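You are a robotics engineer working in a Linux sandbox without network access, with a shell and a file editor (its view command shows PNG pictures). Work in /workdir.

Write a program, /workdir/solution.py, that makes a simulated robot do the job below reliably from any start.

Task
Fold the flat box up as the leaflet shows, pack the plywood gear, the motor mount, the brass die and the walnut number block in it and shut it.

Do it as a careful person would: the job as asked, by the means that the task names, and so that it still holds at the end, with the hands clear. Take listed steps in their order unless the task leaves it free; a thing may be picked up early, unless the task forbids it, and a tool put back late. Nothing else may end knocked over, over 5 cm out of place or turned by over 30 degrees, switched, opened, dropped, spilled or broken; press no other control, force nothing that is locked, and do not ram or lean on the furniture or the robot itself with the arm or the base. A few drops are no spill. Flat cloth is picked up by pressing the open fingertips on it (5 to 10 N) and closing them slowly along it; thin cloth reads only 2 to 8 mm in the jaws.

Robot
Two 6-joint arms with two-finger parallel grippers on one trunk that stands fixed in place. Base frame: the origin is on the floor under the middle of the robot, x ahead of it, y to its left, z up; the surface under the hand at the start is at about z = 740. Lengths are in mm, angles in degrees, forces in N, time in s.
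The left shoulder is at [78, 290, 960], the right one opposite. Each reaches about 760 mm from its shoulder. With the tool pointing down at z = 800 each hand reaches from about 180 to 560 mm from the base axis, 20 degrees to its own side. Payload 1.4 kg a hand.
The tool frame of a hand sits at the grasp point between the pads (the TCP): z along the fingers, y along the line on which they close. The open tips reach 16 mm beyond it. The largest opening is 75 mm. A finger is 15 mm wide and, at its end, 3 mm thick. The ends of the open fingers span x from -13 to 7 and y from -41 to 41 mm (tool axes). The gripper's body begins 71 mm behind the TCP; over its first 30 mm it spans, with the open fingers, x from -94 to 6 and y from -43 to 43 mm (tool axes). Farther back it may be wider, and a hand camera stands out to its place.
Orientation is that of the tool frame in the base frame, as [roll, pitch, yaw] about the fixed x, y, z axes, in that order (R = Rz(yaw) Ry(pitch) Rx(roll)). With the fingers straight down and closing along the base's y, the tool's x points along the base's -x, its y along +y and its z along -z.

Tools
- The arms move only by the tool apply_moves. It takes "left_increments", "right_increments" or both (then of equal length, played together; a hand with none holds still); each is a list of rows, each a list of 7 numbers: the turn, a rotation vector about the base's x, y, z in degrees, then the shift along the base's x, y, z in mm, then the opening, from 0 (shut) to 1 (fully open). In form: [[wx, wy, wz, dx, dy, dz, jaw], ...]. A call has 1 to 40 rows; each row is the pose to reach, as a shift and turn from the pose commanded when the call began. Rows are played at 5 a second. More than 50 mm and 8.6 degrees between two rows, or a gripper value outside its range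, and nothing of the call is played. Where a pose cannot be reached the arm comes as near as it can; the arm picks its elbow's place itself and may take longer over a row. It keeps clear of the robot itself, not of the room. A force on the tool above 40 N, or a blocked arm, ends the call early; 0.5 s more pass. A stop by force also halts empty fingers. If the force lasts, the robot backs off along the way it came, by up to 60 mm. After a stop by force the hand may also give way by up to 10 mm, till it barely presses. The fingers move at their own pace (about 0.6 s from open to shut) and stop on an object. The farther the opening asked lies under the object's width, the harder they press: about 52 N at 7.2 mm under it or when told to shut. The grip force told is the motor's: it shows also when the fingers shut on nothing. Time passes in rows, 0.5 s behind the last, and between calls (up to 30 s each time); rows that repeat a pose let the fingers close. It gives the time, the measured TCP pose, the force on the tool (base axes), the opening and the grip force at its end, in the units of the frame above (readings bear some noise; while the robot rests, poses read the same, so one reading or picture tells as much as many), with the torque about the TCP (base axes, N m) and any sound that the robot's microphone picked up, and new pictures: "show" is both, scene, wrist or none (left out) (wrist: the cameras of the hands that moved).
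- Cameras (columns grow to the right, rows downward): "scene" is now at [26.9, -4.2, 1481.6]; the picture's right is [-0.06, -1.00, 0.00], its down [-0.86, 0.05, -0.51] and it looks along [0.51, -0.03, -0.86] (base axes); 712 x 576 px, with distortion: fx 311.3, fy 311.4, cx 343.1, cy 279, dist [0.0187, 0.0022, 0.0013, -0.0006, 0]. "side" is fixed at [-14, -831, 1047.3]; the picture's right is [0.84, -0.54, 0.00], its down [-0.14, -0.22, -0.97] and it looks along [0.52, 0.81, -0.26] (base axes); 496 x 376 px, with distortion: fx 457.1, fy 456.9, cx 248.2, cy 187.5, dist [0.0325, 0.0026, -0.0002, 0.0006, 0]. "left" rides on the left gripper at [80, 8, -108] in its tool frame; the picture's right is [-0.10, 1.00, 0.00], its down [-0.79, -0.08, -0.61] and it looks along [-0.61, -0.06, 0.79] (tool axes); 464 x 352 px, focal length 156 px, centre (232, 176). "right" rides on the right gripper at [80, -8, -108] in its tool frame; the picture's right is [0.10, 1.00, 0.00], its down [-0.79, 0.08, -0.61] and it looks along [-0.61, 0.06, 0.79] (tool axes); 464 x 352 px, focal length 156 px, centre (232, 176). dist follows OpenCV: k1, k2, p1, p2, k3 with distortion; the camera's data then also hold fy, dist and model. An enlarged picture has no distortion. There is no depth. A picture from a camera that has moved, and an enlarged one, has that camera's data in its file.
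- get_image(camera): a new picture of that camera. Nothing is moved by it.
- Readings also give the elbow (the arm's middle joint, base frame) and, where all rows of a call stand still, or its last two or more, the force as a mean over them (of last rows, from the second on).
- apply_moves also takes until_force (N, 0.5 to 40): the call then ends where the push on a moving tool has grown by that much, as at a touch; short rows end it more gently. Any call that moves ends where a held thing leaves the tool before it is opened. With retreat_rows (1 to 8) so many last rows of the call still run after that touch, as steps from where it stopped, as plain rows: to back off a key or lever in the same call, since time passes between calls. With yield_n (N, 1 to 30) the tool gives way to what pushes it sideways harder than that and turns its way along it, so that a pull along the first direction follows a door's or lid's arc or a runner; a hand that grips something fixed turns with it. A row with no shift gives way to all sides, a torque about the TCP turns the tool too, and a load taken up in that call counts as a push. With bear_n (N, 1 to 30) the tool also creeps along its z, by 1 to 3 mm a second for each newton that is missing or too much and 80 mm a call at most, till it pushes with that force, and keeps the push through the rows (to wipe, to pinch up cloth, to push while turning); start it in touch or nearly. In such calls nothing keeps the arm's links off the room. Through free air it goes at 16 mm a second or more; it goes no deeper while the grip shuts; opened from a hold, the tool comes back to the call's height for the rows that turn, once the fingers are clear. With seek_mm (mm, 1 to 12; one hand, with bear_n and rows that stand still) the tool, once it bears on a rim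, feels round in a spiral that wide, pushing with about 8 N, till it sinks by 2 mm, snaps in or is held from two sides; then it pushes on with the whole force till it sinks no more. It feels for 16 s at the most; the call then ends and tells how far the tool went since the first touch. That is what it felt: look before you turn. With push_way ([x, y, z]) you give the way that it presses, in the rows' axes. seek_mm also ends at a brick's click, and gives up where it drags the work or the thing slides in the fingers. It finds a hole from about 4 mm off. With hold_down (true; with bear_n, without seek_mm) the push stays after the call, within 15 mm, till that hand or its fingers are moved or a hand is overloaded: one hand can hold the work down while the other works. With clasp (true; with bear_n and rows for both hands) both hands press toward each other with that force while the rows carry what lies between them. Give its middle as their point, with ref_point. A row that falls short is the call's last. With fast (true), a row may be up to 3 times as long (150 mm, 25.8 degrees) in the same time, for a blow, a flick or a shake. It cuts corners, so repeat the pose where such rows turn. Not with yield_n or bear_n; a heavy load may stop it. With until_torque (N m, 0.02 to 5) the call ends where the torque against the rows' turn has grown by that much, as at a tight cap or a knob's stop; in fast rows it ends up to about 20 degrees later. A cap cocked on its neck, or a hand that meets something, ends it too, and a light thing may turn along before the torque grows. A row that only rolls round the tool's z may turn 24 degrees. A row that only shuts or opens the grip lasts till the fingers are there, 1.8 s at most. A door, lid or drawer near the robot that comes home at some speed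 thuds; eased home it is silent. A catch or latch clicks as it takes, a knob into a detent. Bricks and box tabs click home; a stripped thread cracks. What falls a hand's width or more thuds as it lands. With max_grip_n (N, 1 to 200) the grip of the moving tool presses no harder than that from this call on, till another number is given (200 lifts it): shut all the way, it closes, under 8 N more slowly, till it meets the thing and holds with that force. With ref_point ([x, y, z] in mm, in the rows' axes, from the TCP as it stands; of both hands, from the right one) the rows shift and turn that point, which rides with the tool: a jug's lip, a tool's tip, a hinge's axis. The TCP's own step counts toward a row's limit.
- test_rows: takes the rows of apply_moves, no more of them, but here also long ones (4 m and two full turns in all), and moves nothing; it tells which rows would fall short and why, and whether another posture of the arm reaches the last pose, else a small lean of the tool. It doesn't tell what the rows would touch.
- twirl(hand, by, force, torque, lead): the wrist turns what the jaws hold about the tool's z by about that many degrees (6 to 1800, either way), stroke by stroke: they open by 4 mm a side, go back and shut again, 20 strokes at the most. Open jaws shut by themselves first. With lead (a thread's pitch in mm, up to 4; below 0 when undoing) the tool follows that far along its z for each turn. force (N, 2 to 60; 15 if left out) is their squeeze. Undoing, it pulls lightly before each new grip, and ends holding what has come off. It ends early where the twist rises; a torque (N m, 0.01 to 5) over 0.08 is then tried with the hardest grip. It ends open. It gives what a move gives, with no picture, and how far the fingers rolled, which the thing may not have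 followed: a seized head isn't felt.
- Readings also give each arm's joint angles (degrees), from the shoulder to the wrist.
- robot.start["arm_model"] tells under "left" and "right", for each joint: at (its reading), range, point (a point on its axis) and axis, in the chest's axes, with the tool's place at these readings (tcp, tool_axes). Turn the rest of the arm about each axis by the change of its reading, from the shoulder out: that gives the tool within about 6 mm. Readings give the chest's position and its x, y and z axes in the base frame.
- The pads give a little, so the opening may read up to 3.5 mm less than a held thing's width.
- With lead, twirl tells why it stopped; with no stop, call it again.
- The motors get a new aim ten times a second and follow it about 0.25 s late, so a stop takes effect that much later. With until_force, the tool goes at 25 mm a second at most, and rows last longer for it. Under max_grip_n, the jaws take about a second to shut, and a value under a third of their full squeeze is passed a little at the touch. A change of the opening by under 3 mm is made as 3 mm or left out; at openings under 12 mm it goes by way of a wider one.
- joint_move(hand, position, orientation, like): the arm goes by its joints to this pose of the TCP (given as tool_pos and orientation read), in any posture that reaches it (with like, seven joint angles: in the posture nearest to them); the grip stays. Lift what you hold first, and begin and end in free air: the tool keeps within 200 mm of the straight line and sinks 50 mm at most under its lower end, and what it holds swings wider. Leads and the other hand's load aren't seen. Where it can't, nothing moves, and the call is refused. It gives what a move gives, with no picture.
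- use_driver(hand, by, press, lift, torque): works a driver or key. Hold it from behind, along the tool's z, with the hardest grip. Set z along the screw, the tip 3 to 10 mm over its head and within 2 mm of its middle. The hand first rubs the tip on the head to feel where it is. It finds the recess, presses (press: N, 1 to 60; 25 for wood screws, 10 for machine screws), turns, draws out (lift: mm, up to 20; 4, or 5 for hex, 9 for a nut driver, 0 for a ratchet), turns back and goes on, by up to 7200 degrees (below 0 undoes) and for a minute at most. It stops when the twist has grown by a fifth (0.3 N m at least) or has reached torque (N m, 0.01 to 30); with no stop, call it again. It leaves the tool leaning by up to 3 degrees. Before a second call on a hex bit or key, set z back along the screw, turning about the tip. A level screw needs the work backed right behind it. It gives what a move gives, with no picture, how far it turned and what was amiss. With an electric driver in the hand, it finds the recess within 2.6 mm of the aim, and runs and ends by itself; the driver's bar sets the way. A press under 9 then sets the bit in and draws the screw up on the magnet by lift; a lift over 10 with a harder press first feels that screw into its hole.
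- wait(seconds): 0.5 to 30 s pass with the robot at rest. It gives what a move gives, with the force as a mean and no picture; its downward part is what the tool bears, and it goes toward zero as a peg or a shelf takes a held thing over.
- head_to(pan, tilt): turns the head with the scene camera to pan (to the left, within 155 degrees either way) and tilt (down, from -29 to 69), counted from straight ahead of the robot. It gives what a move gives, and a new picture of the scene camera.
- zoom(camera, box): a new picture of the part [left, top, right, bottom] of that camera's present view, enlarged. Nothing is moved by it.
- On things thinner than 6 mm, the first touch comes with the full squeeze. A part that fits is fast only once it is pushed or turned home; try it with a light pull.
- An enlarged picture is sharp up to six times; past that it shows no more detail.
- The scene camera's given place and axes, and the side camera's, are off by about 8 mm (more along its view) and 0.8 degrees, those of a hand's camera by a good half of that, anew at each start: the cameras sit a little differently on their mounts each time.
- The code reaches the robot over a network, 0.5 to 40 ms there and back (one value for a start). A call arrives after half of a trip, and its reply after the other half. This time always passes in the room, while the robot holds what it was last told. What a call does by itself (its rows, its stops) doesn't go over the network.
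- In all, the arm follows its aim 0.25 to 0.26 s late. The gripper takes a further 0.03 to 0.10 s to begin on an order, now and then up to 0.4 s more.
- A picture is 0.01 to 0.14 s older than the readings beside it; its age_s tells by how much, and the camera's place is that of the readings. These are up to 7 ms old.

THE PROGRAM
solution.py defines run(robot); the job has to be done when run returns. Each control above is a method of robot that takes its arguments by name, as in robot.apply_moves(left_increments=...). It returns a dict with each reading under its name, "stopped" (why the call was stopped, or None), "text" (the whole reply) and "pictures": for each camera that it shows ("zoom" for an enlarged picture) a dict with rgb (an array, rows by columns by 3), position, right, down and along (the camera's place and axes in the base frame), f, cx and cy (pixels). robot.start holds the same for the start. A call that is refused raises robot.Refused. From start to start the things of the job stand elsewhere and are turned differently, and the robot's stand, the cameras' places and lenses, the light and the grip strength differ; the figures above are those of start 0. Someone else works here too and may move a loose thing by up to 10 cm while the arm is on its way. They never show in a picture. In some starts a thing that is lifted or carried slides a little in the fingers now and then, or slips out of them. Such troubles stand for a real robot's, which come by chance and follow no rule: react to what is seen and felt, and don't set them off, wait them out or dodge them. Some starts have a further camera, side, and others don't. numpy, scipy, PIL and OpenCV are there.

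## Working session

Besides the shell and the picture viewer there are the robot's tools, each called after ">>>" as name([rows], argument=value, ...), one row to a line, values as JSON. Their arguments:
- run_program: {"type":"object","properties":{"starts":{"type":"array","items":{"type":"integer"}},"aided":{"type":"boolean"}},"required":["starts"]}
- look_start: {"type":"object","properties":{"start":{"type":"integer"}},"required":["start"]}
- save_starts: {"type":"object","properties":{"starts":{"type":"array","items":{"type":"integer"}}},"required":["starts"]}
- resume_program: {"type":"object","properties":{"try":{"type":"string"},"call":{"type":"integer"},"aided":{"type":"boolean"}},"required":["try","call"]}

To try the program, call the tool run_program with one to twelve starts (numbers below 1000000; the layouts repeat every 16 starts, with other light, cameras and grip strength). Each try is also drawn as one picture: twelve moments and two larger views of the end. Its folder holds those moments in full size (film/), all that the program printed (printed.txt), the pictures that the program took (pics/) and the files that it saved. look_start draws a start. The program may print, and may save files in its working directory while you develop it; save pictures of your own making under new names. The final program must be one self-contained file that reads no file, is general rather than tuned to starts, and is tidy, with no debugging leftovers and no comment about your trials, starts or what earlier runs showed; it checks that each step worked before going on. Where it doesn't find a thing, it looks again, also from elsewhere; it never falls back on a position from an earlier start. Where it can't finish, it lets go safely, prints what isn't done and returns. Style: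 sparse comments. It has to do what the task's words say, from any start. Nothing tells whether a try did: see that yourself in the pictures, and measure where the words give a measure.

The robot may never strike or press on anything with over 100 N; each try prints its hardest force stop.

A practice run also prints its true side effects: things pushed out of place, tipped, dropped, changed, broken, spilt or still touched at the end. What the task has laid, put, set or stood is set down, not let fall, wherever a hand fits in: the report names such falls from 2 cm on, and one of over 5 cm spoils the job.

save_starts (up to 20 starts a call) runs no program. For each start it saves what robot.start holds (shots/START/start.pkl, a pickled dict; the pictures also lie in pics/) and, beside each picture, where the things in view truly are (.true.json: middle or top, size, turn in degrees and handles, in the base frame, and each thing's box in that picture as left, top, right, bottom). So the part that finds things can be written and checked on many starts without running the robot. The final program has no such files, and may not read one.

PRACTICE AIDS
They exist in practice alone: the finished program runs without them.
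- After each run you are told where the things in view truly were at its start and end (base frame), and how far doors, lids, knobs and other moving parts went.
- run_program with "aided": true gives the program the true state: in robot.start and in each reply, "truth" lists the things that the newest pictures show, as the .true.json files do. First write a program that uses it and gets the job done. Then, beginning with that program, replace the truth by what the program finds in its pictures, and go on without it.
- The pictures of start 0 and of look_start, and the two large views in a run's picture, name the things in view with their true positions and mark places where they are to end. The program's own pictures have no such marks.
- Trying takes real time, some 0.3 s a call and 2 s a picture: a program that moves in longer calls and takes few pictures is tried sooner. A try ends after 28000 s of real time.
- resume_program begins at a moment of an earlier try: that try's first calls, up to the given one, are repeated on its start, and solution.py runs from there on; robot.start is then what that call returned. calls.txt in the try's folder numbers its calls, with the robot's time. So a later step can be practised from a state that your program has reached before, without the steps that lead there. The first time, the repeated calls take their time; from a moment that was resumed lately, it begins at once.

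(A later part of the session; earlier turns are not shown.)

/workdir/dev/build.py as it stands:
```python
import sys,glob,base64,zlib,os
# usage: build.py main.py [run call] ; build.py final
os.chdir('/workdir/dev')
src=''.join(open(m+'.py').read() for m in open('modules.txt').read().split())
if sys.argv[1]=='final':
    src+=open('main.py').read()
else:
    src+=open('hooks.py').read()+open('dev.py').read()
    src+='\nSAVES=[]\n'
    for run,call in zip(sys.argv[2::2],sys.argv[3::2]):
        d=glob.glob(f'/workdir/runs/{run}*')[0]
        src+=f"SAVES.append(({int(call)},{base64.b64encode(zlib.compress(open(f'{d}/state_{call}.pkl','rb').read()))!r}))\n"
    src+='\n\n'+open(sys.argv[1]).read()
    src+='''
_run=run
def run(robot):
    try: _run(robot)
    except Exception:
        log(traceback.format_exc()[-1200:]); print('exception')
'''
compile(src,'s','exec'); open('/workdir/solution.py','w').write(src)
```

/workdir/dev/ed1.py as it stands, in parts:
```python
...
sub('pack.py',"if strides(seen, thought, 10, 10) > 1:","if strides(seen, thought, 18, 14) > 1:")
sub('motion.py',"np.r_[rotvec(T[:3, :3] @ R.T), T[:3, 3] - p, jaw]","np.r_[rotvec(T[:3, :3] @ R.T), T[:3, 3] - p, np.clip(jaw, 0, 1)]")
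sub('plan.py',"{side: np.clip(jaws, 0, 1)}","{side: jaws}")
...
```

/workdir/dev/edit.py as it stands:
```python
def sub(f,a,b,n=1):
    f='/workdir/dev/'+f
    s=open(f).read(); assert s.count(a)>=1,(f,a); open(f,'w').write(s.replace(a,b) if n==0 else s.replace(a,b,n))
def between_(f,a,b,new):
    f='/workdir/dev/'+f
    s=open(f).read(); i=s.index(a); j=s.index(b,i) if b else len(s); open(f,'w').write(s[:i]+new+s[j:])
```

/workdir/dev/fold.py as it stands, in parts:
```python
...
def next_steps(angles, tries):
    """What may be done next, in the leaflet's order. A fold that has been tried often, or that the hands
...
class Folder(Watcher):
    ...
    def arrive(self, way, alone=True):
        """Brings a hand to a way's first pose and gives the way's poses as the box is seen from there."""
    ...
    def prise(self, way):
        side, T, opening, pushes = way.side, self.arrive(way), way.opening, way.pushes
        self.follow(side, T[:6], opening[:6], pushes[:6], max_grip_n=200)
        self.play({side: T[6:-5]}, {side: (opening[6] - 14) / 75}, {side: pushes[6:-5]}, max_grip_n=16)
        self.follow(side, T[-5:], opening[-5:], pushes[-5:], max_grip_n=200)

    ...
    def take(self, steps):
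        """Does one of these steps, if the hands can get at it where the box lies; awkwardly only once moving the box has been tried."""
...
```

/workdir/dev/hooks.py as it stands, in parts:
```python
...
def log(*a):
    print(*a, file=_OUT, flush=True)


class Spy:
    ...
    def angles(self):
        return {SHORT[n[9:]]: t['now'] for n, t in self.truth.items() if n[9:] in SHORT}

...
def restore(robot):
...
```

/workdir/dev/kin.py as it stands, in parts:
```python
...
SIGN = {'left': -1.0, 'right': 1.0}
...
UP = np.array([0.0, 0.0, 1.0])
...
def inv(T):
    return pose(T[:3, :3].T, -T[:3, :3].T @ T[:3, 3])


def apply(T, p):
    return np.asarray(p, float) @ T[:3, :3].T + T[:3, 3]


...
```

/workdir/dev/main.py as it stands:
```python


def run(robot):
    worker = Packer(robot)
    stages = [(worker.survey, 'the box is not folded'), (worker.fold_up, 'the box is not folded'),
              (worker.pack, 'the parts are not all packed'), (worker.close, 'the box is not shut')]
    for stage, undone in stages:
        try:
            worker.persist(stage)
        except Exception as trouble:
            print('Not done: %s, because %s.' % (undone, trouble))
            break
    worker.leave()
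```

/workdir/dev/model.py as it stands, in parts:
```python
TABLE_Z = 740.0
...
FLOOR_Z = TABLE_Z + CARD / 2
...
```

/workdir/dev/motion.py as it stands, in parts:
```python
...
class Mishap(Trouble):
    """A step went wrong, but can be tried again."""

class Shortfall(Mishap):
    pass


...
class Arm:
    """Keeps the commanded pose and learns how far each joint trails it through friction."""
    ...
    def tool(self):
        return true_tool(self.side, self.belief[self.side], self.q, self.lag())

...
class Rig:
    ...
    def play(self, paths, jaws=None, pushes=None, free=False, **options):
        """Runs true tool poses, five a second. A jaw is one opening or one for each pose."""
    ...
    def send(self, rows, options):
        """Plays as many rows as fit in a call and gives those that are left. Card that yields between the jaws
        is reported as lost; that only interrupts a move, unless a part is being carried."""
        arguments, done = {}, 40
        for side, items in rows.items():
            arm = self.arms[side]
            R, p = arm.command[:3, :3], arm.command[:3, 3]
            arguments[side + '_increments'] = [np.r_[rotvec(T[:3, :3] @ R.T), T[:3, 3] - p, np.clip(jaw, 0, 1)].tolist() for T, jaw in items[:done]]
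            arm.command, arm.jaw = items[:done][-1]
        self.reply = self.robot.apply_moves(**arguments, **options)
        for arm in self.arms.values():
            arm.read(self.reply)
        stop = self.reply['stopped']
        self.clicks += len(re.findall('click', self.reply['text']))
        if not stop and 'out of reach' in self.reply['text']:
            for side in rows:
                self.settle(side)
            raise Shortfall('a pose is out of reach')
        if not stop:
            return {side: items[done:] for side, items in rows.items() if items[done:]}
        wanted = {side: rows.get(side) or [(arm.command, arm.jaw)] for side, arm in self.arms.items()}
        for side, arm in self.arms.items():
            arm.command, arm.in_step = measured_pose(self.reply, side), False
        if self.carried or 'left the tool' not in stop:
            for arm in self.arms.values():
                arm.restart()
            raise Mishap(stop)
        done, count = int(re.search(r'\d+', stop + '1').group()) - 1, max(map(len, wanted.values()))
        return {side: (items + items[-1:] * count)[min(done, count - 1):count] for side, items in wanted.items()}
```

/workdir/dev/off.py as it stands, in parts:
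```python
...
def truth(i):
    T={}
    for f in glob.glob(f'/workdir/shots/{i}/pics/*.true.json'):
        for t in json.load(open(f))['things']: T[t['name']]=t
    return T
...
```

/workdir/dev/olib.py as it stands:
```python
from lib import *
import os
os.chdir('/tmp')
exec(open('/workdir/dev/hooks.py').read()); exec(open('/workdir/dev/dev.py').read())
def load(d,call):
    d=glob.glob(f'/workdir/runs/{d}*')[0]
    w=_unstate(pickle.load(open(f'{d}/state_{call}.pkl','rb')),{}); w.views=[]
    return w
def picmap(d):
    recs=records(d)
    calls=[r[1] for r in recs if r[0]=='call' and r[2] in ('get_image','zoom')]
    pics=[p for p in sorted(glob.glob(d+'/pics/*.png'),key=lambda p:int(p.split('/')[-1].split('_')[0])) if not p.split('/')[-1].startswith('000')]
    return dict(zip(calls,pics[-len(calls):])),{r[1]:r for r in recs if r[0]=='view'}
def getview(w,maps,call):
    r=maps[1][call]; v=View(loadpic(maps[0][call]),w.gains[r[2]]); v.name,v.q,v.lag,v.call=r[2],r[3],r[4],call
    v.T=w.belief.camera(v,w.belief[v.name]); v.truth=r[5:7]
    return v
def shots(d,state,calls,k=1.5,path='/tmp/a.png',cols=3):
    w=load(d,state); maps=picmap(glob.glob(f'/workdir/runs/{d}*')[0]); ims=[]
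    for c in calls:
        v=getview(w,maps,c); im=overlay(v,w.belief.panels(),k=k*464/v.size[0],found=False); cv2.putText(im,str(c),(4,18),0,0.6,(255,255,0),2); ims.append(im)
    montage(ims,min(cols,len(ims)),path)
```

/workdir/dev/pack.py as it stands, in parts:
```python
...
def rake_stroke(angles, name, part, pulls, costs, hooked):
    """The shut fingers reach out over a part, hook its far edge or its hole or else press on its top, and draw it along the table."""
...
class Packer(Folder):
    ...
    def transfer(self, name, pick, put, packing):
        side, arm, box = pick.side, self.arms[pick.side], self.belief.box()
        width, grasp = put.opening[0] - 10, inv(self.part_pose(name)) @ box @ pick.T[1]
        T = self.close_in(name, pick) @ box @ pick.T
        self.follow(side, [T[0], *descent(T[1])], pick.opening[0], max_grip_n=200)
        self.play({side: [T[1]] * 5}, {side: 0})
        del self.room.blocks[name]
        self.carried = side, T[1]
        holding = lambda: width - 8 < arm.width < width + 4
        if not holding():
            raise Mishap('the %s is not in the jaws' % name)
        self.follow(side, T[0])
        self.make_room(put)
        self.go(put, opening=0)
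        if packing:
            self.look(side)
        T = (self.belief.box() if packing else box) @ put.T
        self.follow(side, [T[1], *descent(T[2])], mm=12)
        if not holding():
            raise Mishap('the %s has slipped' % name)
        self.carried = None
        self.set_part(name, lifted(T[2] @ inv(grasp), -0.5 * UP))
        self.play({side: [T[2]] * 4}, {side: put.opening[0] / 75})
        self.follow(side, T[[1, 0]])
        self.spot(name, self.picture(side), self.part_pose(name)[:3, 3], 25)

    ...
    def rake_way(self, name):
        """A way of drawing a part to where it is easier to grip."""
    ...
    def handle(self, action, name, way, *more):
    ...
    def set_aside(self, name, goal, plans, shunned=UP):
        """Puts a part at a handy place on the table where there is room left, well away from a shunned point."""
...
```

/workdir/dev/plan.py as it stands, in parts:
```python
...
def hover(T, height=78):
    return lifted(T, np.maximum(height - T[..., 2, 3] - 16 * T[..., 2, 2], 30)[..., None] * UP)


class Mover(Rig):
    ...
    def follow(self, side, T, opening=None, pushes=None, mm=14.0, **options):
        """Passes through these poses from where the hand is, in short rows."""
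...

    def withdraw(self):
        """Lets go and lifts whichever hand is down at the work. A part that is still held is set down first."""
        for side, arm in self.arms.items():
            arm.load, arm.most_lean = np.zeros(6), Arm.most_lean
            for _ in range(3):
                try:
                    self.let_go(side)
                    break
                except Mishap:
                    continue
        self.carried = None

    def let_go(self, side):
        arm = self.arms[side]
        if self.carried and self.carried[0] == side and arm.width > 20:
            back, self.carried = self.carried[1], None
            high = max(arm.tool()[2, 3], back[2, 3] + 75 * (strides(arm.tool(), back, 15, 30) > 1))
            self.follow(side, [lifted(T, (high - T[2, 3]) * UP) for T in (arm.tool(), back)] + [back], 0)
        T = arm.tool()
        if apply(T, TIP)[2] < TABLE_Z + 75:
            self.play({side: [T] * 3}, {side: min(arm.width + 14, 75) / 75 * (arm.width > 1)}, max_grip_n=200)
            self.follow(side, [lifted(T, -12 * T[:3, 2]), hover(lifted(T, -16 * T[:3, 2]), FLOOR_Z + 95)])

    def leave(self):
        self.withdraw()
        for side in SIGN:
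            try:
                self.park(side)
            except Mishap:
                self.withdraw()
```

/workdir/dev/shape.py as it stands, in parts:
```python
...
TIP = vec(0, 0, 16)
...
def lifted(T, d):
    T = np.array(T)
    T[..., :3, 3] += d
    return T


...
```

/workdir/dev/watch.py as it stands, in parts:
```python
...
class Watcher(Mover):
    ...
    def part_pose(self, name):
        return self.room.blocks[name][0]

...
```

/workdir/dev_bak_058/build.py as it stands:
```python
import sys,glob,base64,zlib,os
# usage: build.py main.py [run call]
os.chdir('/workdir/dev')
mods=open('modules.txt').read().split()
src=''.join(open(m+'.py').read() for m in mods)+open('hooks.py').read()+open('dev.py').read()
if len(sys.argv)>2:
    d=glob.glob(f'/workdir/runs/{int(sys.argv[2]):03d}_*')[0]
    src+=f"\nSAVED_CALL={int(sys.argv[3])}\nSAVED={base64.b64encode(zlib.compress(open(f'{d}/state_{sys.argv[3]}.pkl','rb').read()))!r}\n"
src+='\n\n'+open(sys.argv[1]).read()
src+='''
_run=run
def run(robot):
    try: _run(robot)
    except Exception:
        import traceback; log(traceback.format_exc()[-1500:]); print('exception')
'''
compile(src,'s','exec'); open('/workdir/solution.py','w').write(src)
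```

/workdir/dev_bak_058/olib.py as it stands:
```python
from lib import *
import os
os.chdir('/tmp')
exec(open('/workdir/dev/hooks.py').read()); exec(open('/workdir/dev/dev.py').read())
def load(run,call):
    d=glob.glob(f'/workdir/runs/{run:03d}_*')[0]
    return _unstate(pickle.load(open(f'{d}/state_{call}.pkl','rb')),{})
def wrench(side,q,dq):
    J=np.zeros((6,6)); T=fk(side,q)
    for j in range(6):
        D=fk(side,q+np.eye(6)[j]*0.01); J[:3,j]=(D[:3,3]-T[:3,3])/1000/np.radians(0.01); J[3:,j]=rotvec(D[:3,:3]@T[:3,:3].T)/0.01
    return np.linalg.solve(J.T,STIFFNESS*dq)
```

```bash
cd /workdir/dev; for s in 70 71 75; do echo "== $s"; python3 lg.py 079_start$s | grep -n "roll\|prise top" | cut -c1-230; done; echo; python3 lg.py 079_start77 | grep "MISHAP" | cut -c1-400
```

```text
== 70
12:120 t253 relocate prise top  places 30s [(178, 17), (177, 17), (177, 17), (176, 17)]
16:152 t338 s151 prise top L 6 -2 m158 g0 inner 2/-0
17:161 t357 s160 prise top L 6 -2 m166 g0 top 4/5 inner 5/2
19:177 t395 s176 prise top L 9 1 m183 g0 inner 7/5
20:186 t410 s185 prise top L 10 2 m191 g0
21:194 t423 s193 prise top L 7 -1 m199 g0 top 7/8 inner 10/8
28:273 t612 s272 roll front L -2 6 m346 g1 front 52/52 top 25/38! inner 33/72! fe+ 87/86
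29:352 t711 s351 roll front L 5 18 >> 398 stop r 1 (R hand): the arm was blocked (hand on something outside) MISHAP stop r 1 (R hand): the arm was blocked (hand on something outside) ['roll', 'press_home'] m403 g0 top 28/38! inner
30:406 t787 s405 roll front L 6 19 >> 448 heard: click, click >> 451 L hand : row 2 (row 2: the arm would meet the other arm; short by 9.0 mm and 0.0 degrees) MISHAP a pose is out of reach ['roll'] m456 g0 front 90/90 top 78/82 in
== 71
15:131 t337 no way for [ prise top ]
16:131 t337 relocate prise top  places 132s [(194, 19), (192, 19), (95, 10), (74, 7)]
17:133 t337 s132 prise top R 5 -3 m138 g0 front -3/-0 top 4/3 inner 6/-1!
18:141 t383 s140 prise top R 6 -2 m146 g1
19:151 t404 s150 prise top R 6 -2 m156 g1 front -0/-0 top 2/4 inner 2/-1
20:162 t425 s161 prise top R 5 -3 m168 g0 top 5/4 inner 6/4
21:171 t445 s170 prise top R 4 -4 m176 g0 front -3/-0 top 8/6 inner 10/6!
30:262 t658 s261 roll front L 1 8 MISHAP the front wall does not roll over ['roll'] m332 g0 front 55/54 top 22/26! inner 29/25 s- 82/80
31:335 t736 s334 roll front L 7 12 m400 g2 front 89/90 top 36/70! inner 50/109! s+ 89/88 s- 89/88 fe- 84/90!
32:406 t852 s405 roll front L 10 13 >> 452 heard: click, click >> 455 L hand : row 3 (row 3: the arm would meet the other arm; short by 12.0 mm and 0.0 degrees) MISHAP a pose is out of reach ['roll'] >> 458 L hand : row 1 (row 1: 
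== 75
11:122 t245 relocate prise top  places 32s [(180, 18), (178, 18), (177, 18), (176, 18)]
14:142 t305 s141 prise top L 2 -6 m148 g1 front 2/-0 top 2/5 inner 3/4
15:153 t327 s152 prise top L -0 -8 m158 g0 top 5/8 inner 7/7
16:161 t344 s160 prise top L 0 -8 m166 g0 inner 9/9
18:185 t395 s184 prise top L -0 -8 m191 g0 top 10/10 inner 13/12
24:251 t548 s250 roll front L 0 10 >> 327 L hand : row 4 (row 4: the arm would meet the other arm; short by 12.0 mm and 0.0 degrees) MISHAP a pose is out of reach ['roll'] >> 330 L hand : row 1 (row 1: the arm would meet the other
25:344 t658 s343 roll front L -4 4 settle for ('front', 'top', 'inner') m407 g3 front 85/90!? top 34/74!? inner 48/105!? s+ 89/88 s- 89/89 fe- 83/90!
26:418 t786 s417 roll front L 9 20 >> 457 heard: click, click m461 g0 front 90/90 top 78/80 inner 101/99 fe+ 90/90 fe- 88/90

479 t1028 transfer block L 12 14 True @481 L block no @482 scene block no MISHAP the block is not where it was ['transfer', 'close_in'] m484 g0 @487 scene block no @490 scene block [491. 195.] e5,5,0
527 t1127 transfer die R -3 10 False @529 R die [ 664. -127.] e14,9,0 >> 533 stop r 10 (R hand): the arm was blocked MISHAP stop r 10 (R hand): the arm was blocked ['transfer', 'go'] >> 534 R hand : row 11 (row 11: the arm is stretched; short by 5.0 mm and 1.0 degrees) >> 536 heard: thud m537 g0 top 74/80! @540 scene die [ 711. -116.] e9,10,0
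546 t1167 transfer die R -2 10 False @549 R die [ 640. -112.] e-4,4,0 MISHAP the die is not in the jaws ['transfer'] m553 g0 @556 scene die [ 660. -105.] e10,9,0
```

```bash
cd /workdir/dev; export OMP_NUM_THREADS=1 OPENBLAS_NUM_THREADS=1; grep -n "^\[527" -A12 /workdir/runs/079_start77/log.txt | cut -c1-260; python3 calls.py 079_start77 527 538 q | cut -c1-200; grep -c thud /workdir/runs/07[6-9]*/log.txt | grep -v ":0"; sed -n '/^def grasp_poses/,/def close_in/p' pack.py | sed -n '18,200p'
```

```text
112:[527 t1127 w2247] transfer brass die right -3 10 False
113-      spot 529 right die [ 664. -127.] e14,9,0 tilt 0
114-      >> 533 stopped in row 10 (right hand): the arm was blocked; the commanded pose is now the measured one
115-    MISHAP stopped in row 10 (right hand): the arm was blocked; the commanded pose is now the measured one ['transfer', 'go', '<lambda>', 'try_go', 'play', 'send', 'send']
116-      >> 534 right hand : row 11 (row 11: the arm is stretched; short by 5.0 mm and 1.0 degrees)
117-      >> 536 heard: thud
118-    m537 g0 box 407,-1,75 e10,3,0.4 | top 74/80!
119-      spot 540 scene die [ 711. -116.] e9,10,0 tilt 0
120-    s540
121-[540 t1150 w2297] rake brass die right 10
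122-      spot 542 right die no 
123-      spot 543 scene die [ 712. -117.] e10,9,0 tilt 0
124-      spot 545 right die [ 652. -105.] e8,11,0 tilt 0
528 r 23 w56/56 g0 [[-19, -273, 79], [-66, -305, 79]] z [ 0.3 -0.5 -0.8] F [-2 -1  1] lag [ 0 -2  1  1 -1 -1] q [15 69 34 44 90  1] 
530 r 11 w56/56 g0 [[-23, -276, 3], [-70, -308, 2]] z [ 0.3 -0.5 -0.8] F [0 0 2] lag [ 0 -1 -2  1  1  1] q [15 76 38 35 88  0] 
531 r 5 w33/0 g60 [[-35, -284, 2], [-62, -302, 2]] z [ 0.3 -0.5 -0.8] F [1 1 4] lag [ 0 -2 -1  1  1  1] q [15 76 39 34 88  0] 
532 r 7 w33/0 g59 [[-38, -278, 49], [-65, -296, 49]] z [ 0.3 -0.4 -0.8] F [ 2  1 -1] lag [ 0  2 -2  2  1  1] q [15 76 26 50 88  0] 
533 r 10 w33/0 g60 [[-77, -154, 64], [-90, -184, 63]] z [ 0.5 -0.2 -0.9] F [-3 -1 -1] lag [1 2 3 1 2 1] q [ 14  45  81  34  70 -30] stopped in row 10 (right hand)
534 r 18 w33/0 g60 [[-33, -288, 76], [-60, -306, 76]] z [ 0.3 -0.5 -0.8] F [ 0 -1  0] lag [  0   1 -22  20   0  -2] q [15 78 17 54 90  0] 
535 joint_move
536 r 3 w47/47 g0 [[-35, -270, 44], [-74, -296, 44]] z [ 0.3 -0.4 -0.9] F [2 1 0] lag [0 0 0 0 0 0] q [15 80 17 56 90  0] 
537 r 6 w47/47 g0 [[-48, -251, 78], [-86, -277, 78]] z [ 0.2 -0.4 -0.9] F [3 1 0] lag [ 0 -1  6 -4  0  0] q [15 74 22 61 90  0] 
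/workdir/runs/078_start50/log.txt:1
/workdir/runs/078_start78/log.txt:1
/workdir/runs/079_start77/log.txt:1
    radius = np.hypot(points[..., 0], points[..., 1])
    over = radius < half[0] + 2 if name in ROUND else (np.abs(points[..., :2]) < half[:2]).all(-1) & (radius > 11 * (name == 'motor mount'))
    depth = np.minimum(np.where(over, points[..., 2], 99).min(1) - lowest_tip(R), 11)
    T = tip_poses(R, apply(part, tip + (2 * half[2] - depth - lowest_tip(R))[:, None] * UP))
    T = np.stack([lifted(T, z * UP + k * pull) for z, k in ((50, 0), (9, 0), (3, 0), (0, 0), (0, 0), (0, 1), (0, 1), (6, 0.9), (50, 0.9))], 1)
    cost += (11 - depth) / 2 + 10 * (1 - np.abs(way).max(1)) * (name not in ROUND)
    keep = (depth > 3) | (not hooked)
    return Stroke(T[keep], 0, shapes_of(angles, [{}]), vec(0, 0, 0, 0, 1, 1, 1, 0, 0) * (2 if hooked else 9), (), cost[keep])


def descent(T):
    return [lifted(T, z * UP) for z in (9, 5, 2, 0, 0)]


def part_rim(name):
    half = PARTS[name] / 2
    if name in ROUND:
        return turns(2, np.arange(0, 360, 30))[:, :, 0] * half[0]
    return half * np.array([(x, y, 0) for x in (-1, 0, 1) for y in (-1, 0, 1)])


def arm_reach(points):
    return np.min([np.linalg.norm((points - arm_root(side))[..., :2], axis=-1) for side in SIGN], 0)


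class Packer(Folder):
    placed, missed = False, UP

    def is_packed(self, name):
        return name in self.room.blocks and block_gap(
            apply(inv(self.belief.box()) @ self.part_pose(name), part_rim(name)), PACKING_LOW, PACKING_HIGH).max() < 0

    def picks(self, name, box, angles):
        """Ways of gripping a part, for each tilt of the hand and each of the part's widths."""
        shapes = shapes_of(angles, [{}])
        for pitch in (0, 12, -12, 24, -24, 35, -35, 45, -45):
            for width, yaws in ([(PARTS[name][0], np.arange(0, 360, 7.5))] if name in ROUND else zip(PARTS[name][1::-1], ((0, 180), (90, 270)))):
                T = inv(box) @ self.part_pose(name) @ grasp_poses([(0, 0, 0)], yaws, pitch)[0]
                stroke = Stroke(np.stack([hover(T, 75), T], 1), min(width + 22, 75), shapes, 0, ('base',), abs(pitch) / 7 + width / 15)
                yield pitch, width, self.room.ways(stroke, box, touched=(name,))

    def transfer_ways(self, name, places, cost, goal=None):
        """The best ways of taking a part and of putting it at any of these places, square to the box.
        With a goal, the hand must get at it again when the box stands open there."""
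        box, best = self.belief.box(), (-np.inf, None)
        now = panel_poses(np.eye(4), self.belief.angles())
        later = now if goal is None else panel_poses(inv(box) @ goal, OPEN_BOX)
        shapes = {key: np.stack([now[key]] * 3 + [later[key]]) for key in PANELS}
        yaws = np.arange(0, 360, 22.5 if name in ROUND else 90)
        for pitch, width, picks in self.picks(name, box, self.belief.angles()):
            if not picks or picks[0].score + 14 < best[0]:
                continue
            rims = part_rim(name) @ np.swapaxes(box[:3, :3] @ turns(2, yaws + 90 * (width > PARTS[name][1])), 1, 2)
            gap = self.room.gap(places[:, None, None] + rims + 5 * UP, (name,)).min(-1)
            T = lifted(grasp_poses(apply(inv(box), places), yaws, pitch)[gap > 3], 0.5 * UP)
            costs = (cost[:, None] + np.maximum(12 - gap, 0) / 2)[gap > 3]
            openings = np.minimum(width + vec(10, 10, 10, 10 if goal is None else 28), 75)
            stroke = Stroke(np.stack([hover(T, 90), hover(T, 30), T, T], 1), openings, shapes, 0, ('base',), costs + abs(pitch) / 7)
            for put in self.room.ways(stroke, box, sorted({pick.side for pick in picks}), touched=(name,)):
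                pick = next(pick for pick in picks if pick.side == put.side)
                if pick.score + put.score > best[0]:
                    best = pick.score + put.score, (pick, put)
        return best[1]

    def close_in(self, name, way):
```

```bash
cd /workdir/dev; export OMP_NUM_THREADS=1 OPENBLAS_NUM_THREADS=1; for s in 078_start50 078_start78; do grep -B5 -A6 thud /workdir/runs/$s/log.txt | cut -c1-210; echo; done; grep -h "MISHAP" /workdir/runs/07[6-9]*/log.txt | grep "transfer\|rake" | sed 's/(the readings.*\[/[/; s/row [0-9]*//; s/brass die\|motor mount\|plywood gear\|walnut number block/P/' | cut -c1-130 | sort | uniq -c | sort -rn
```

```text
      >> 530 stopped in row 13 (right hand): the arm was blocked; the commanded pose is now the measured one
    MISHAP stopped in row 13 (right hand): the arm was blocked; the commanded pose is now the measured one ['transfer', 'go', '<lambda>', 'try_go', 'play', 'send', 'send']
      >> 531 right hand : row 17 (row 17: the arm can't take that pose from this posture; short by 3.0 mm and 0.0 degrees)
    m532 g0 box 404,-79,71 e5,7,0.5 | front 95/90!
      spot 535 scene block no 
      >> 538 heard: thud
      spot 539 scene block no 
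      spot 540 scene block no 
      spot 541 scene block no 
      spot 543 right block [591. -72.] e4,7,1 tilt 0
    s544
[544 t1145 w3004] transfer brass die left 2 11 True

      spot 110 right die [504.  51.] e0,-9,0 tilt 0
      spot 118 right die [ 562. -198.] e-1,-8,0 tilt 0
    s119
[119 t298 w614] transfer motor mount right 6 5 False
      spot 121 right mount [556. -41.] e-2,-8,-1 tilt 0
      >> 125 heard: thud
    MISHAP stopped in row 16 (right hand): the held thing left the tool; the commanded pose is now the measured one ['transfer', 'go', '<lambda>', 'try_go', 'play', 'send', 'send']
    m125 g0 box 321,-157,33 e2,-2,-1.3 | 
      spot 128 scene mount [ 363. -465.] e-2,-2,0 tilt 180
    s128
[128 t313 w653] transfer motor mount right 13 15 False
      spot 131 right mount [ 363. -465.] e-2,-2,0 tilt 180

     22     MISHAP the P is not where it was ['transfer', 'close_in']
      7     MISHAP the P has been moved ['transfer', 'close_in']
      3     MISHAP the P is not in the jaws ['transfer']
      2     MISHAP the P has been moved ['rake', 'close_in']
      2     MISHAP stopped in  (right hand): the force on the tool passed its limit at 40 N ['transfer', 'follow', 'play', 'send', 'send']
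      2     MISHAP stopped in  (right hand): the arm was blocked; the commanded pose is now the measured one ['transfer', 'go', '<lambda>'
      2     MISHAP stopped in  (left hand): the held thing left the tool; the commanded pose is now the measured one ['transfer', 'follow'
      1     MISHAP stopped in  (right hand): the held thing left the tool; the commanded pose is now the measured one ['transfer', 'go', '
      1     MISHAP stopped in  (right hand): the held thing left the tool; the commanded pose is now the measured one ['transfer', 'follow
      1     MISHAP stopped in  (right hand): the arm was blocked; the commanded pose is now the measured one ['transfer', 'close_in', 'mak
      1     MISHAP stopped in  (right hand): the arm was blocked; the commanded pose is now the measured one ['transfer', 'close_in', 'go'
```

```bash
cd /workdir/dev; export OMP_NUM_THREADS=1 OPENBLAS_NUM_THREADS=1; mkdir -p v079; cp *.py modules.txt v079/; cat > /tmp/ed.py <<'E'
import sys; sys.path.insert(0,'/workdir/dev')
from edit import *
sub('fold.py','''        side, T, opening, pushes = way.side, self.arrive(way), way.opening, way.pushes
        self.follow(side, T[:6], opening[:6], pushes[:6], max_grip_n=200)
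        self.play({side: T[6:-5]}, {side: (opening[6] - 14) / 75}, {side: pushes[6:-5]}, max_grip_n=16)
''','''        """The edge is gripped only as hard as the other finger's friction allows, so the push grows once that bears it all."""
        side, T, opening, pushes = way.side, self.arrive(way), way.opening, way.pushes
        self.follow(side, T[:6], opening[:6], pushes[:6], max_grip_n=200)
        firm = pushes * np.interp(np.arange(len(T)), (7, 9), (1, 1.7))[:, None]
        self.arms[side].most_lean = 13
        self.play({side: T[6:-5]}, {side: (opening[6] - 14) / 75}, {side: firm[6:-5]}, max_grip_n=18)
        self.arms[side].most_lean = Arm.most_lean
''')
sub('motion.py','''            raise Mishap(stop)
''','''            raise Shortfall(stop) if 'blocked;' in stop else Mishap(stop)
''')
sub('motion.py','''class Shortfall(Mishap):
    pass
''','''class Shortfall(Mishap):
    """The arm has not followed its rows, though nothing was in its way."""
''')
between_('plan.py','    def withdraw(self):','    def leave(self):','''    def withdraw(self):
        """Lets go and lifts whichever hand is down at the work. A part that is still held is set down first."""
        for side, arm in self.arms.items():
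            arm.load, arm.most_lean = np.zeros(6), Arm.most_lean
            for turn in range(4):
                if self.carried and self.carried[0] == side and arm.width > 20:
                    with suppress(Mishap):
                        self.set_down(side, turn)
        self.carried = None
        for side in 2 * list(SIGN):
            with suppress(Mishap):
                self.let_go(side)

    def set_down(self, side, turn):
        """Takes a part back to where it lay, or in the last turn lowers it where it is."""
        T, (above, down) = self.arms[side].tool(), self.carried[1]
        if turn == 3:
            down = lifted(T, (down[2, 3] - T[2, 3]) * UP)
        over = [lifted(T, max(above[2, 3] - T[2, 3], 0) * UP), above] * bool(np.hypot(*(T - down)[:2, 3]) > 15)
        self.follow(side, over + [down, down], 0, mm=10)
        self.carried = None

    def let_go(self, side):
        arm = self.arms[side]
        T = arm.tool()
        if apply(T, TIP)[2] < TABLE_Z + 70:
            self.play({side: [T] * 3}, {side: min(arm.width + 14, 75) / 75 * (arm.width > 1)}, max_grip_n=200)
            self.follow(side, [lifted(T, -12 * T[:3, 2]), hover(lifted(T, -16 * T[:3, 2]), FLOOR_Z + 95)])

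''')
sub('pack.py','self.carried = side, T[1]','self.carried = side, T')
E
python3 /tmp/ed.py; grep -n "carried" *.py | grep -v "^final\|^e[0-9]\|^old" | cut -c1-170; cat > r_res.py <<'E'
STEPS = 4
def run(robot):
    w = restore(robot)
    for _ in range(STEPS):
        steps = next_steps(w.belief.angles(), w.tries)
        if steps[0][0] != 'prise' or not w.take(steps): break
E
python3 build.py r_res.py 079_start71 132
```

```text
motion.py:111:    carried, clicks = None, 0
motion.py:173:        is reported as lost; that only interrupts a move, unless a part is being carried."""
motion.py:194:        if self.carried or 'left the tool' not in stop:
pack.py:116:        self.carried = side, T
pack.py:129:        self.carried = None
pack.py:169:            if self.carried and self.arms[way.side].width < 20:
plan.py:190:        if not arm.in_step and not self.carried:
plan.py:195:            stops = self.room.route(side, start, goal, widest, self.balls(OTHER[side]), self.belief.panels(), self.carried, berth)
plan.py:256:                if self.carried and self.carried[0] == side and arm.width > 20:
plan.py:259:        self.carried = None
plan.py:266:        T, (above, down) = self.arms[side].tool(), self.carried[1]
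plan.py:271:        self.carried = None
```

>>> resume_program(try="079_start71", call=132, aided=true)

```text
start 71: the program ran to its end; ended at 365 s after 17 calls; force stops 0; side effects: none; picture: runs/082_start71/film.png
truly, at the start (base frame, mm): flat box middle [292.0, -309.0, 741.0], turned 115.0 degrees; plywood gear middle [701.0, -64.0, 749.0], turned 42.0 degrees; flat box inside top [290.0, -310.0, 743.0], turned 115.0 degrees; motor mount middle [635.0, -3.0, 748.0], turned 148.0 degrees; brass die middle [562.0, -194.0, 748.0], turned 100.0 degrees; walnut number block middle [604.0, -102.0, 749.0], turned -57.0 degrees; flat box right side middle [245.0, -207.0, 741.0], turned to 0.0 degrees (shut 90.0, open 0.0); flat box front wall middle [389.0, -264.0, 741.0], turned to -0.0 degrees (shut 90.0, open 0.0); flat box right front ear middle [342.0, -163.0, 741.0], turned to -0.0 degrees (shut 90.0, open 0.0); flat box wall top middle [415.0, -252.0, 741.0], turned to -0.0 degrees (shut 90.0, open 0.0); flat box inner wall middle [441.0, -241.0, 741.0], turned to -0.0 degrees (shut 90.0, open 0.0); flat box back wall middle [194.0, -354.0, 741.0], turned to -0.0 degrees (shut 90.0, open 0.0); flat box right back ear middle [148.0, -252.0, 741.0], turned to 0.0 degrees (shut 90.0, open 0.0); flat box left side middle [338.0, -411.0, 741.0], turned to 0.0 degrees (shut 90.0, open 0.0); flat box left front ear middle [436.0, -366.0, 741.0], turned to -0.0 degrees (shut 90.0, open 0.0); carriage middle [523.0, 92.0, 754.0], turned -124.0 degrees
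truly, at the end (base frame, mm): flat box middle [380.0, -153.0, 742.0], turned 169.0 degrees; plywood gear middle [677.0, -120.0, 749.0], turned 41.0 degrees; flat box inside top [379.0, -155.0, 743.0], turned 169.0 degrees; motor mount middle [635.0, -3.0, 748.0], turned 148.0 degrees; brass die middle [562.0, -194.0, 748.0], turned 100.0 degrees; walnut number block middle [604.0, -102.0, 749.0], turned -57.0 degrees; flat box inner wall middle [410.0, 8.0, 748.0], turned to 13.9 degrees (shut 90.0, open 0.0); flat box wall top middle [405.0, -20.0, 742.0], turned to 1.2 degrees (shut 90.0, open 0.0); flat box right front ear middle [309.0, -31.0, 767.0], turned to -0.9 degrees (shut 90.0, open 0.0); flat box front wall middle [399.0, -48.0, 742.0], turned to -0.1 degrees (shut 90.0, open 0.0); flat box left front ear middle [490.0, -65.0, 767.0], turned to -1.1 degrees (shut 90.0, open 0.0); flat box right side middle [290.0, -137.0, 767.0], turned to 79.5 degrees (shut 90.0, open 0.0); carriage middle [523.0, 92.0, 754.0], turned -124.0 degrees; flat box left side middle [469.0, -170.0, 767.0], turned to 79.3 degrees (shut 90.0, open 0.0); flat box right back ear middle [270.0, -242.0, 766.0], turned to -0.9 degrees (shut 90.0, open 0.0); flat box back wall middle [360.0, -259.0, 741.0], turned to 0.0 degrees (shut 90.0, open 0.0)
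truly, parts that move: flat box right side turns from 90 (shut) to 0 (open) degrees: 0 at the start, 0 to 134.7 on the way, 79.5 at the end; flat box front wall turns from 90 (shut) to 0 (open) degrees: -0 at the start, -0.9 to 0.4 on the way, -0.1 at the end; flat box right front ear turns from 90 (shut) to 0 (open) degrees: -0 at the start, -0.9 to -0 on the way, -0.9 at the end; flat box wall top turns from 90 (shut) to 0 (open) degrees: -0 at the start, -0.5 to 11.9 on the way, 1.2 at the end; flat box inner wall turns from 90 (shut) to 0 (open) degrees: -0 at the start, -0 to 36.8 on the way, 13.9 at the end; flat box back wall turns from 90 (shut) to 0 (open) degrees: -0 at the start, -0 to 0.1 on the way, 0 at the end; flat box right back ear turns from 90 (shut) to 0 (open) degrees: 0 at the start, -0.9 to 0 on the way, -0.9 at the end; flat box left side turns from 90 (shut) to 0 (open) degrees: 0 at the start, 0 to 135.5 on the way, 79.3 at the end
```

```bash
cut -c1-200 /workdir/runs/082_start71/log.txt
```

```text
[134 t340 w221] s133 ('prise', 'top') right 5 -3
    m139 g0 box 381,-150,80 e1,-4,0.5 | front -3/-0 top 6/1! inner 9/8
[142 t352 w235] s141 ('prise', 'top') right 5 -3
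    m147 g0 box 381,-157,80 e1,-4,0.8 | top 9/1! inner 12/14
```

```bash
cd /workdir/dev; for d in /workdir/runs/079_start*; do echo -n "$(basename $d): "; python3 lg.py $(basename $d) | grep "^end" | tr -d ' ' | sed 's/\([0-9]\)\([a-z]\)/\1 \2/g' | cut -c1-200; done; python3 lg.py 079_start77 | tail -3 | cut -c1-300
```

```text
079_start66: end1279.4{front:90 top:80 inner:99 fe-:90 fe+:90 s-:90 s+:90 back:87 be-:89 be+:89 flap:88 lid:91 w-:93 w+:94}
079_start67: end1438.9{front:90 s+:91 back:87 s-:90 top:79 fe+:90 fe-:90 be+:90 inner:100 be-:89 flap:88 lid:91 w-:93 w+:89}
079_start68: end1551.5{fe+:90 be-:89 s-:90 inner:99 top:80 front:90 s+:90 back:87 w-:90 fe-:90 lid:91 flap:88 be+:89 w+:93}
079_start69: end1389.2{s+:91 be+:90 back:87 fe+:90 front:90 w+:90 lid:91 s-:90 be-:89 top:81 w-:94 flap:88 fe-:90 inner:98}
079_start70: end1496.0{s+:90 front:90 back:87 fe+:90 be+:89 top:81 s-:90 inner:98 fe-:90 be-:89 w-:92 lid:91 w+:90 flap:88}
079_start71: end1626.4{s+:90 front:90 fe+:90 top:81 inner:98 back:87 be+:90 s-:90 fe-:90 be-:89 w-:88 lid:90 flap:89 w+:94}
079_start72: end1351.2{back:87 be+:89 be-:89 s+:90 s-:90 lid:91 front:90 w+:94 w-:92 top:79 flap:88 fe+:90 inner:100 fe-:90}
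079_start73: end1514.2{s+:90 front:90 back:87 fe+:90 be+:90 top:78 s-:90 inner:101 fe-:90 be-:90 flap:88 lid:91 w+:92 w-:90}
079_start74: end346.9{back:0 s+:39 be+:0 s-:5 front:0 be-:0 lid:0 fe+:0 top:0 w+:0 flap:0 w-:0 fe-:0 inner:0}
079_start75: end1483.1{s+:90 be+:89 fe+:90 back:88 w+:93 front:90 lid:92 top:79 inner:100 s-:90 flap:88 w-:92 be-:89 fe-:90}
079_start76: end1415.2{s-:90 fe-:90 be-:89 front:90 back:88 top:78 inner:101 fe+:90 s+:90 w-:92 lid:93 be+:89 w+:94 flap:87}
079_start77: end1300.1{s-:90 be-:89 back:88 fe-:90 front:90 top:79 s+:89 be+:90 w-:94 lid:94 fe+:90 inner:100 w+:91 flap:86}
581 t1230 s580 shut lid R 13 26 m607 g0 back 88/88 lid 91/94 flap 64/86! w+ 78/91!
609 t1283 finished
end 1300.1 { s- : 90 be- : 89 back : 88 fe- : 90 front : 90 top : 79 s+ : 89 be+ : 90 w- : 94 lid : 94 fe+ : 90 inner : 100 w+ : 91 flap : 86} 
```

View /workdir/runs/079_start77/film.png

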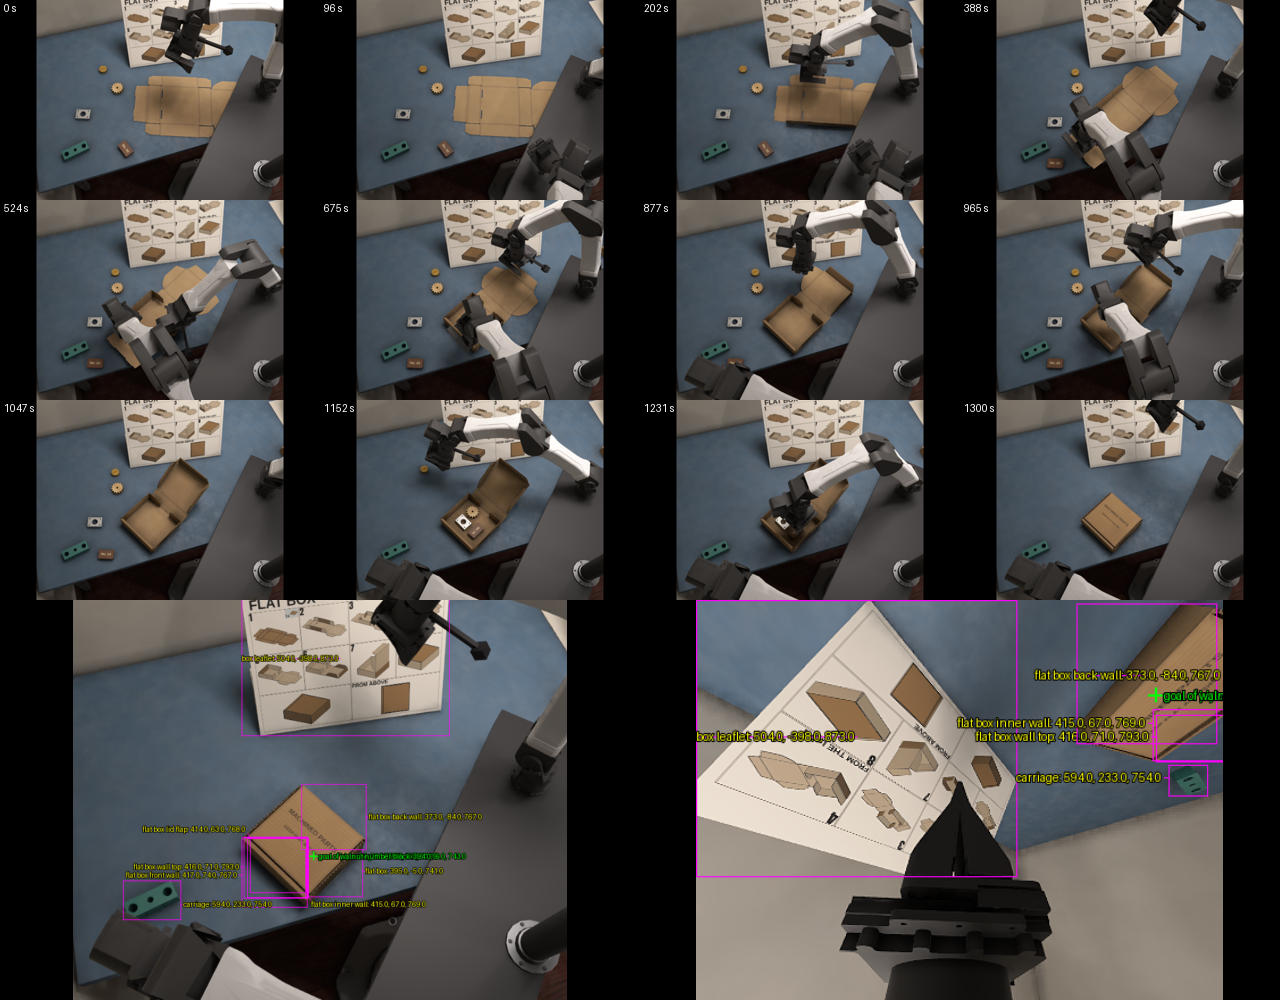

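```bash
cd /workdir/dev; export OMP_NUM_THREADS=1 OPENBLAS_NUM_THREADS=1; cat > e8.py <<'E'
def run(robot):
    w = restore(robot)
    go = w.go
    def bad(*a, **k):
        go(*a, **k)
        if w.carried: raise Mishap('test')
    w.go = bad
    for name in ('motor mount', 'brass die'):
        log(w.set_aside(name, w.belief.box(), ()), w.robot.truth[name]['centre'])
    sd = w.set_down
    def fail(side, turn):
        if turn < 3: raise Mishap('no')
        sd(side, turn)
    w.set_down = fail
    log(w.set_aside('plywood gear', w.belief.box(), ()), w.robot.truth['plywood gear']['centre'])
    w.go = go
    way = w.rake_way('walnut number block')
    log(way and way.pushes[:, 2])
    name = 'walnut number block'
    box, T = w.belief.box(), w.part_pose(name)
    pulls = np.array([(-60, -20, 0), (-55, -35, 0.)])
    stroke = rake_stroke(w.belief.angles(), name, inv(box) @ T, pulls @ box[:3, :3], np.zeros(2), False)
    ways = w.room.ways(stroke, box, tried=90, touched=(name,))
    log(len(ways), w.robot.truth[name]['centre'])
    if ways:
        w.handle(w.rake, name, ways[0]); log(w.robot.truth[name]['centre'])
E
python3 build.py e8.py 079_start74 93
```

```text
(no output)
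```

>>> resume_program(try="079_start74", call=93, aided=true)

```text
start 74: the program ran to its end; ended at 285 s after 48 calls; force stops 1, the hardest at 40 N; side effects: none; picture: runs/083_start74/film.png
truly, at the start (base frame, mm): flat box middle [323.0, -173.0, 741.0], turned 138.0 degrees; plywood gear middle [554.0, 11.0, 749.0], turned 29.0 degrees; flat box inside top [322.0, -174.0, 743.0], turned 138.0 degrees; motor mount middle [667.0, -63.0, 748.0], turned 62.0 degrees; brass die middle [580.0, -116.0, 748.0], turned 37.0 degrees; walnut number block middle [675.0, 75.0, 749.0], turned 173.0 degrees; flat box back wall middle [251.0, -253.0, 741.0], turned to -0.0 degrees (shut 90.0, open 0.0); flat box right side middle [239.0, -98.0, 741.0], turned to 0.0 degrees (shut 90.0, open 0.0); flat box right back ear middle [168.0, -178.0, 741.0], turned to 0.0 degrees (shut 90.0, open 0.0); flat box left side middle [406.0, -248.0, 741.0], turned to 0.0 degrees (shut 90.0, open 0.0); flat box front wall middle [395.0, -93.0, 741.0], turned to -0.0 degrees (shut 90.0, open 0.0); flat box left back ear middle [335.0, -327.0, 741.0], turned to 0.0 degrees (shut 90.0, open 0.0); flat box lid middle [183.0, -329.0, 741.0], turned to 0.0 degrees (shut 90.0, open 0.0); flat box right front ear middle [311.0, -18.0, 741.0], turned to -0.0 degrees (shut 90.0, open 0.0); flat box wall top middle [414.0, -71.0, 741.0], turned to -0.0 degrees (shut 90.0, open 0.0); flat box right lid wing middle [105.0, -263.0, 741.0], turned to 0.0 degrees (shut 90.0, open 0.0)
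truly, at the end (base frame, mm): flat box middle [323.0, -179.0, 741.0], turned 138.0 degrees; plywood gear middle [508.0, 15.0, 749.0], turned 21.0 degrees; flat box inside top [322.0, -180.0, 743.0], turned 138.0 degrees; motor mount middle [667.0, -63.0, 748.0], turned 62.0 degrees; brass die middle [578.0, -117.0, 748.0], turned 37.0 degrees; walnut number block middle [678.0, 74.0, 749.0], turned 173.0 degrees; carriage middle [523.0, 163.0, 754.0], turned -124.0 degrees; flat box inner wall middle [433.0, -57.0, 742.0], turned to -0.0 degrees (shut 90.0, open 0.0); flat box wall top middle [414.0, -78.0, 742.0], turned to -0.0 degrees (shut 90.0, open 0.0); flat box front wall middle [394.0, -99.0, 742.0], turned to 0.3 degrees (shut 90.0, open 0.0); flat box left front ear middle [478.0, -174.0, 742.0], turned to 0.1 degrees (shut 90.0, open 0.0); flat box right front ear middle [315.0, -28.0, 758.0], turned to 0.0 degrees (shut 90.0, open 0.0); flat box left side middle [406.0, -254.0, 742.0], turned to 0.1 degrees (shut 90.0, open 0.0); flat box lid flap middle [118.0, -407.0, 742.0], turned to 0.0 degrees (shut 90.0, open 0.0); guide rod middle [-60.0, -689.0, 809.0], turned -135.0 degrees; flat box right side middle [244.0, -108.0, 758.0], turned to 39.8 degrees (shut 90.0, open 0.0)
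truly, parts that move: flat box back wall turns from 90 (shut) to 0 (open) degrees: -0 at the start, -0 to -0 on the way, 0 at the end; flat box right side turns from 90 (shut) to 0 (open) degrees: 0 at the start, 0 to 39.8 on the way, 39.8 at the end; flat box right back ear turns from 90 (shut) to 0 (open) degrees: 0 at the start, 0 to 0 on the way, 0 at the end; flat box left side turns from 90 (shut) to 0 (open) degrees: 0 at the start, 0 to 0.1 on the way, 0.1 at the end; flat box front wall turns from 90 (shut) to 0 (open) degrees: -0 at the start, -0 to 0.3 on the way, 0.3 at the end; flat box left back ear turns from 90 (shut) to 0 (open) degrees: 0 at the start, 0 to 0.2 on the way, 0.2 at the end; flat box lid turns from 90 (shut) to 0 (open) degrees: 0 at the start, -0.1 to 0 on the way, -0.1 at the end; flat box right front ear turns from 90 (shut) to 0 (open) degrees: -0 at the start, -0 to -0 on the way, 0 at the end
```

```bash
cut -c1-200 /workdir/runs/083_start74/log.txt
```

```text
[94 t190 w2] transfer motor mount right -12 -2 False
      spot 96 right mount no 
      spot 97 scene mount no 
    MISHAP the motor mount is not where it was ['transfer', 'close_in']
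    m99 g0 box 306,-177,48 e-17,2,-0.1 | 
      spot 102 scene mount no 
      spot 106 scene mount [649. -64.] e-18,-1,0 tilt 0
    s106
True [667.0, -63.0, 748.0]
[106 t211 w45] transfer brass die right 9 10 False
      spot 108 right die [ 564. -117.] e-16,-1,0 tilt 0
    MISHAP test ['transfer', 'bad']
    m115 g0 box 307,-177,48 e-16,2,-0.1 | 
      spot 118 scene die no 
      spot 121 scene die [ 562. -117.] e-16,0,0 tilt 0
    s121
True [578.0, -117.0, 748.0]
[121 t240 w93] transfer plywood gear left 7 11 False
      spot 123 left gear [537.   9.] e-17,-2,0 tilt 0
    MISHAP test ['transfer', 'bad']
    m130 g0 box 306,-177,48 e-17,2,-0.1 | 
      spot 133 scene gear [492.  14.] e-16,-1,0 tilt 0
    s133
True [508.0, 15.0, 749.0]
[-0. -0. -0. -0. -2. -2. -2. -0. -0.]
103 [675.0, 75.0, 749.0]
[133 t262 w139] rake walnut number block left 9
      spot 135 left block [651.  74.] e-24,-1,1 tilt 0
      >> 136 stopped in row 19 (left hand): the force on the tool passed its limit at 40 N 
    MISHAP stopped in row 19 (left hand): the force on the tool passed its limit at 40 N (the readings are from after the stop); the commanded pose is now the me ['rake', 'follow', 'play', 'send', 'se
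    m138 g0 box 306,-177,48 e-17,2,-0.1 | 
    s141
[678.0, 74.0, 749.0]
```

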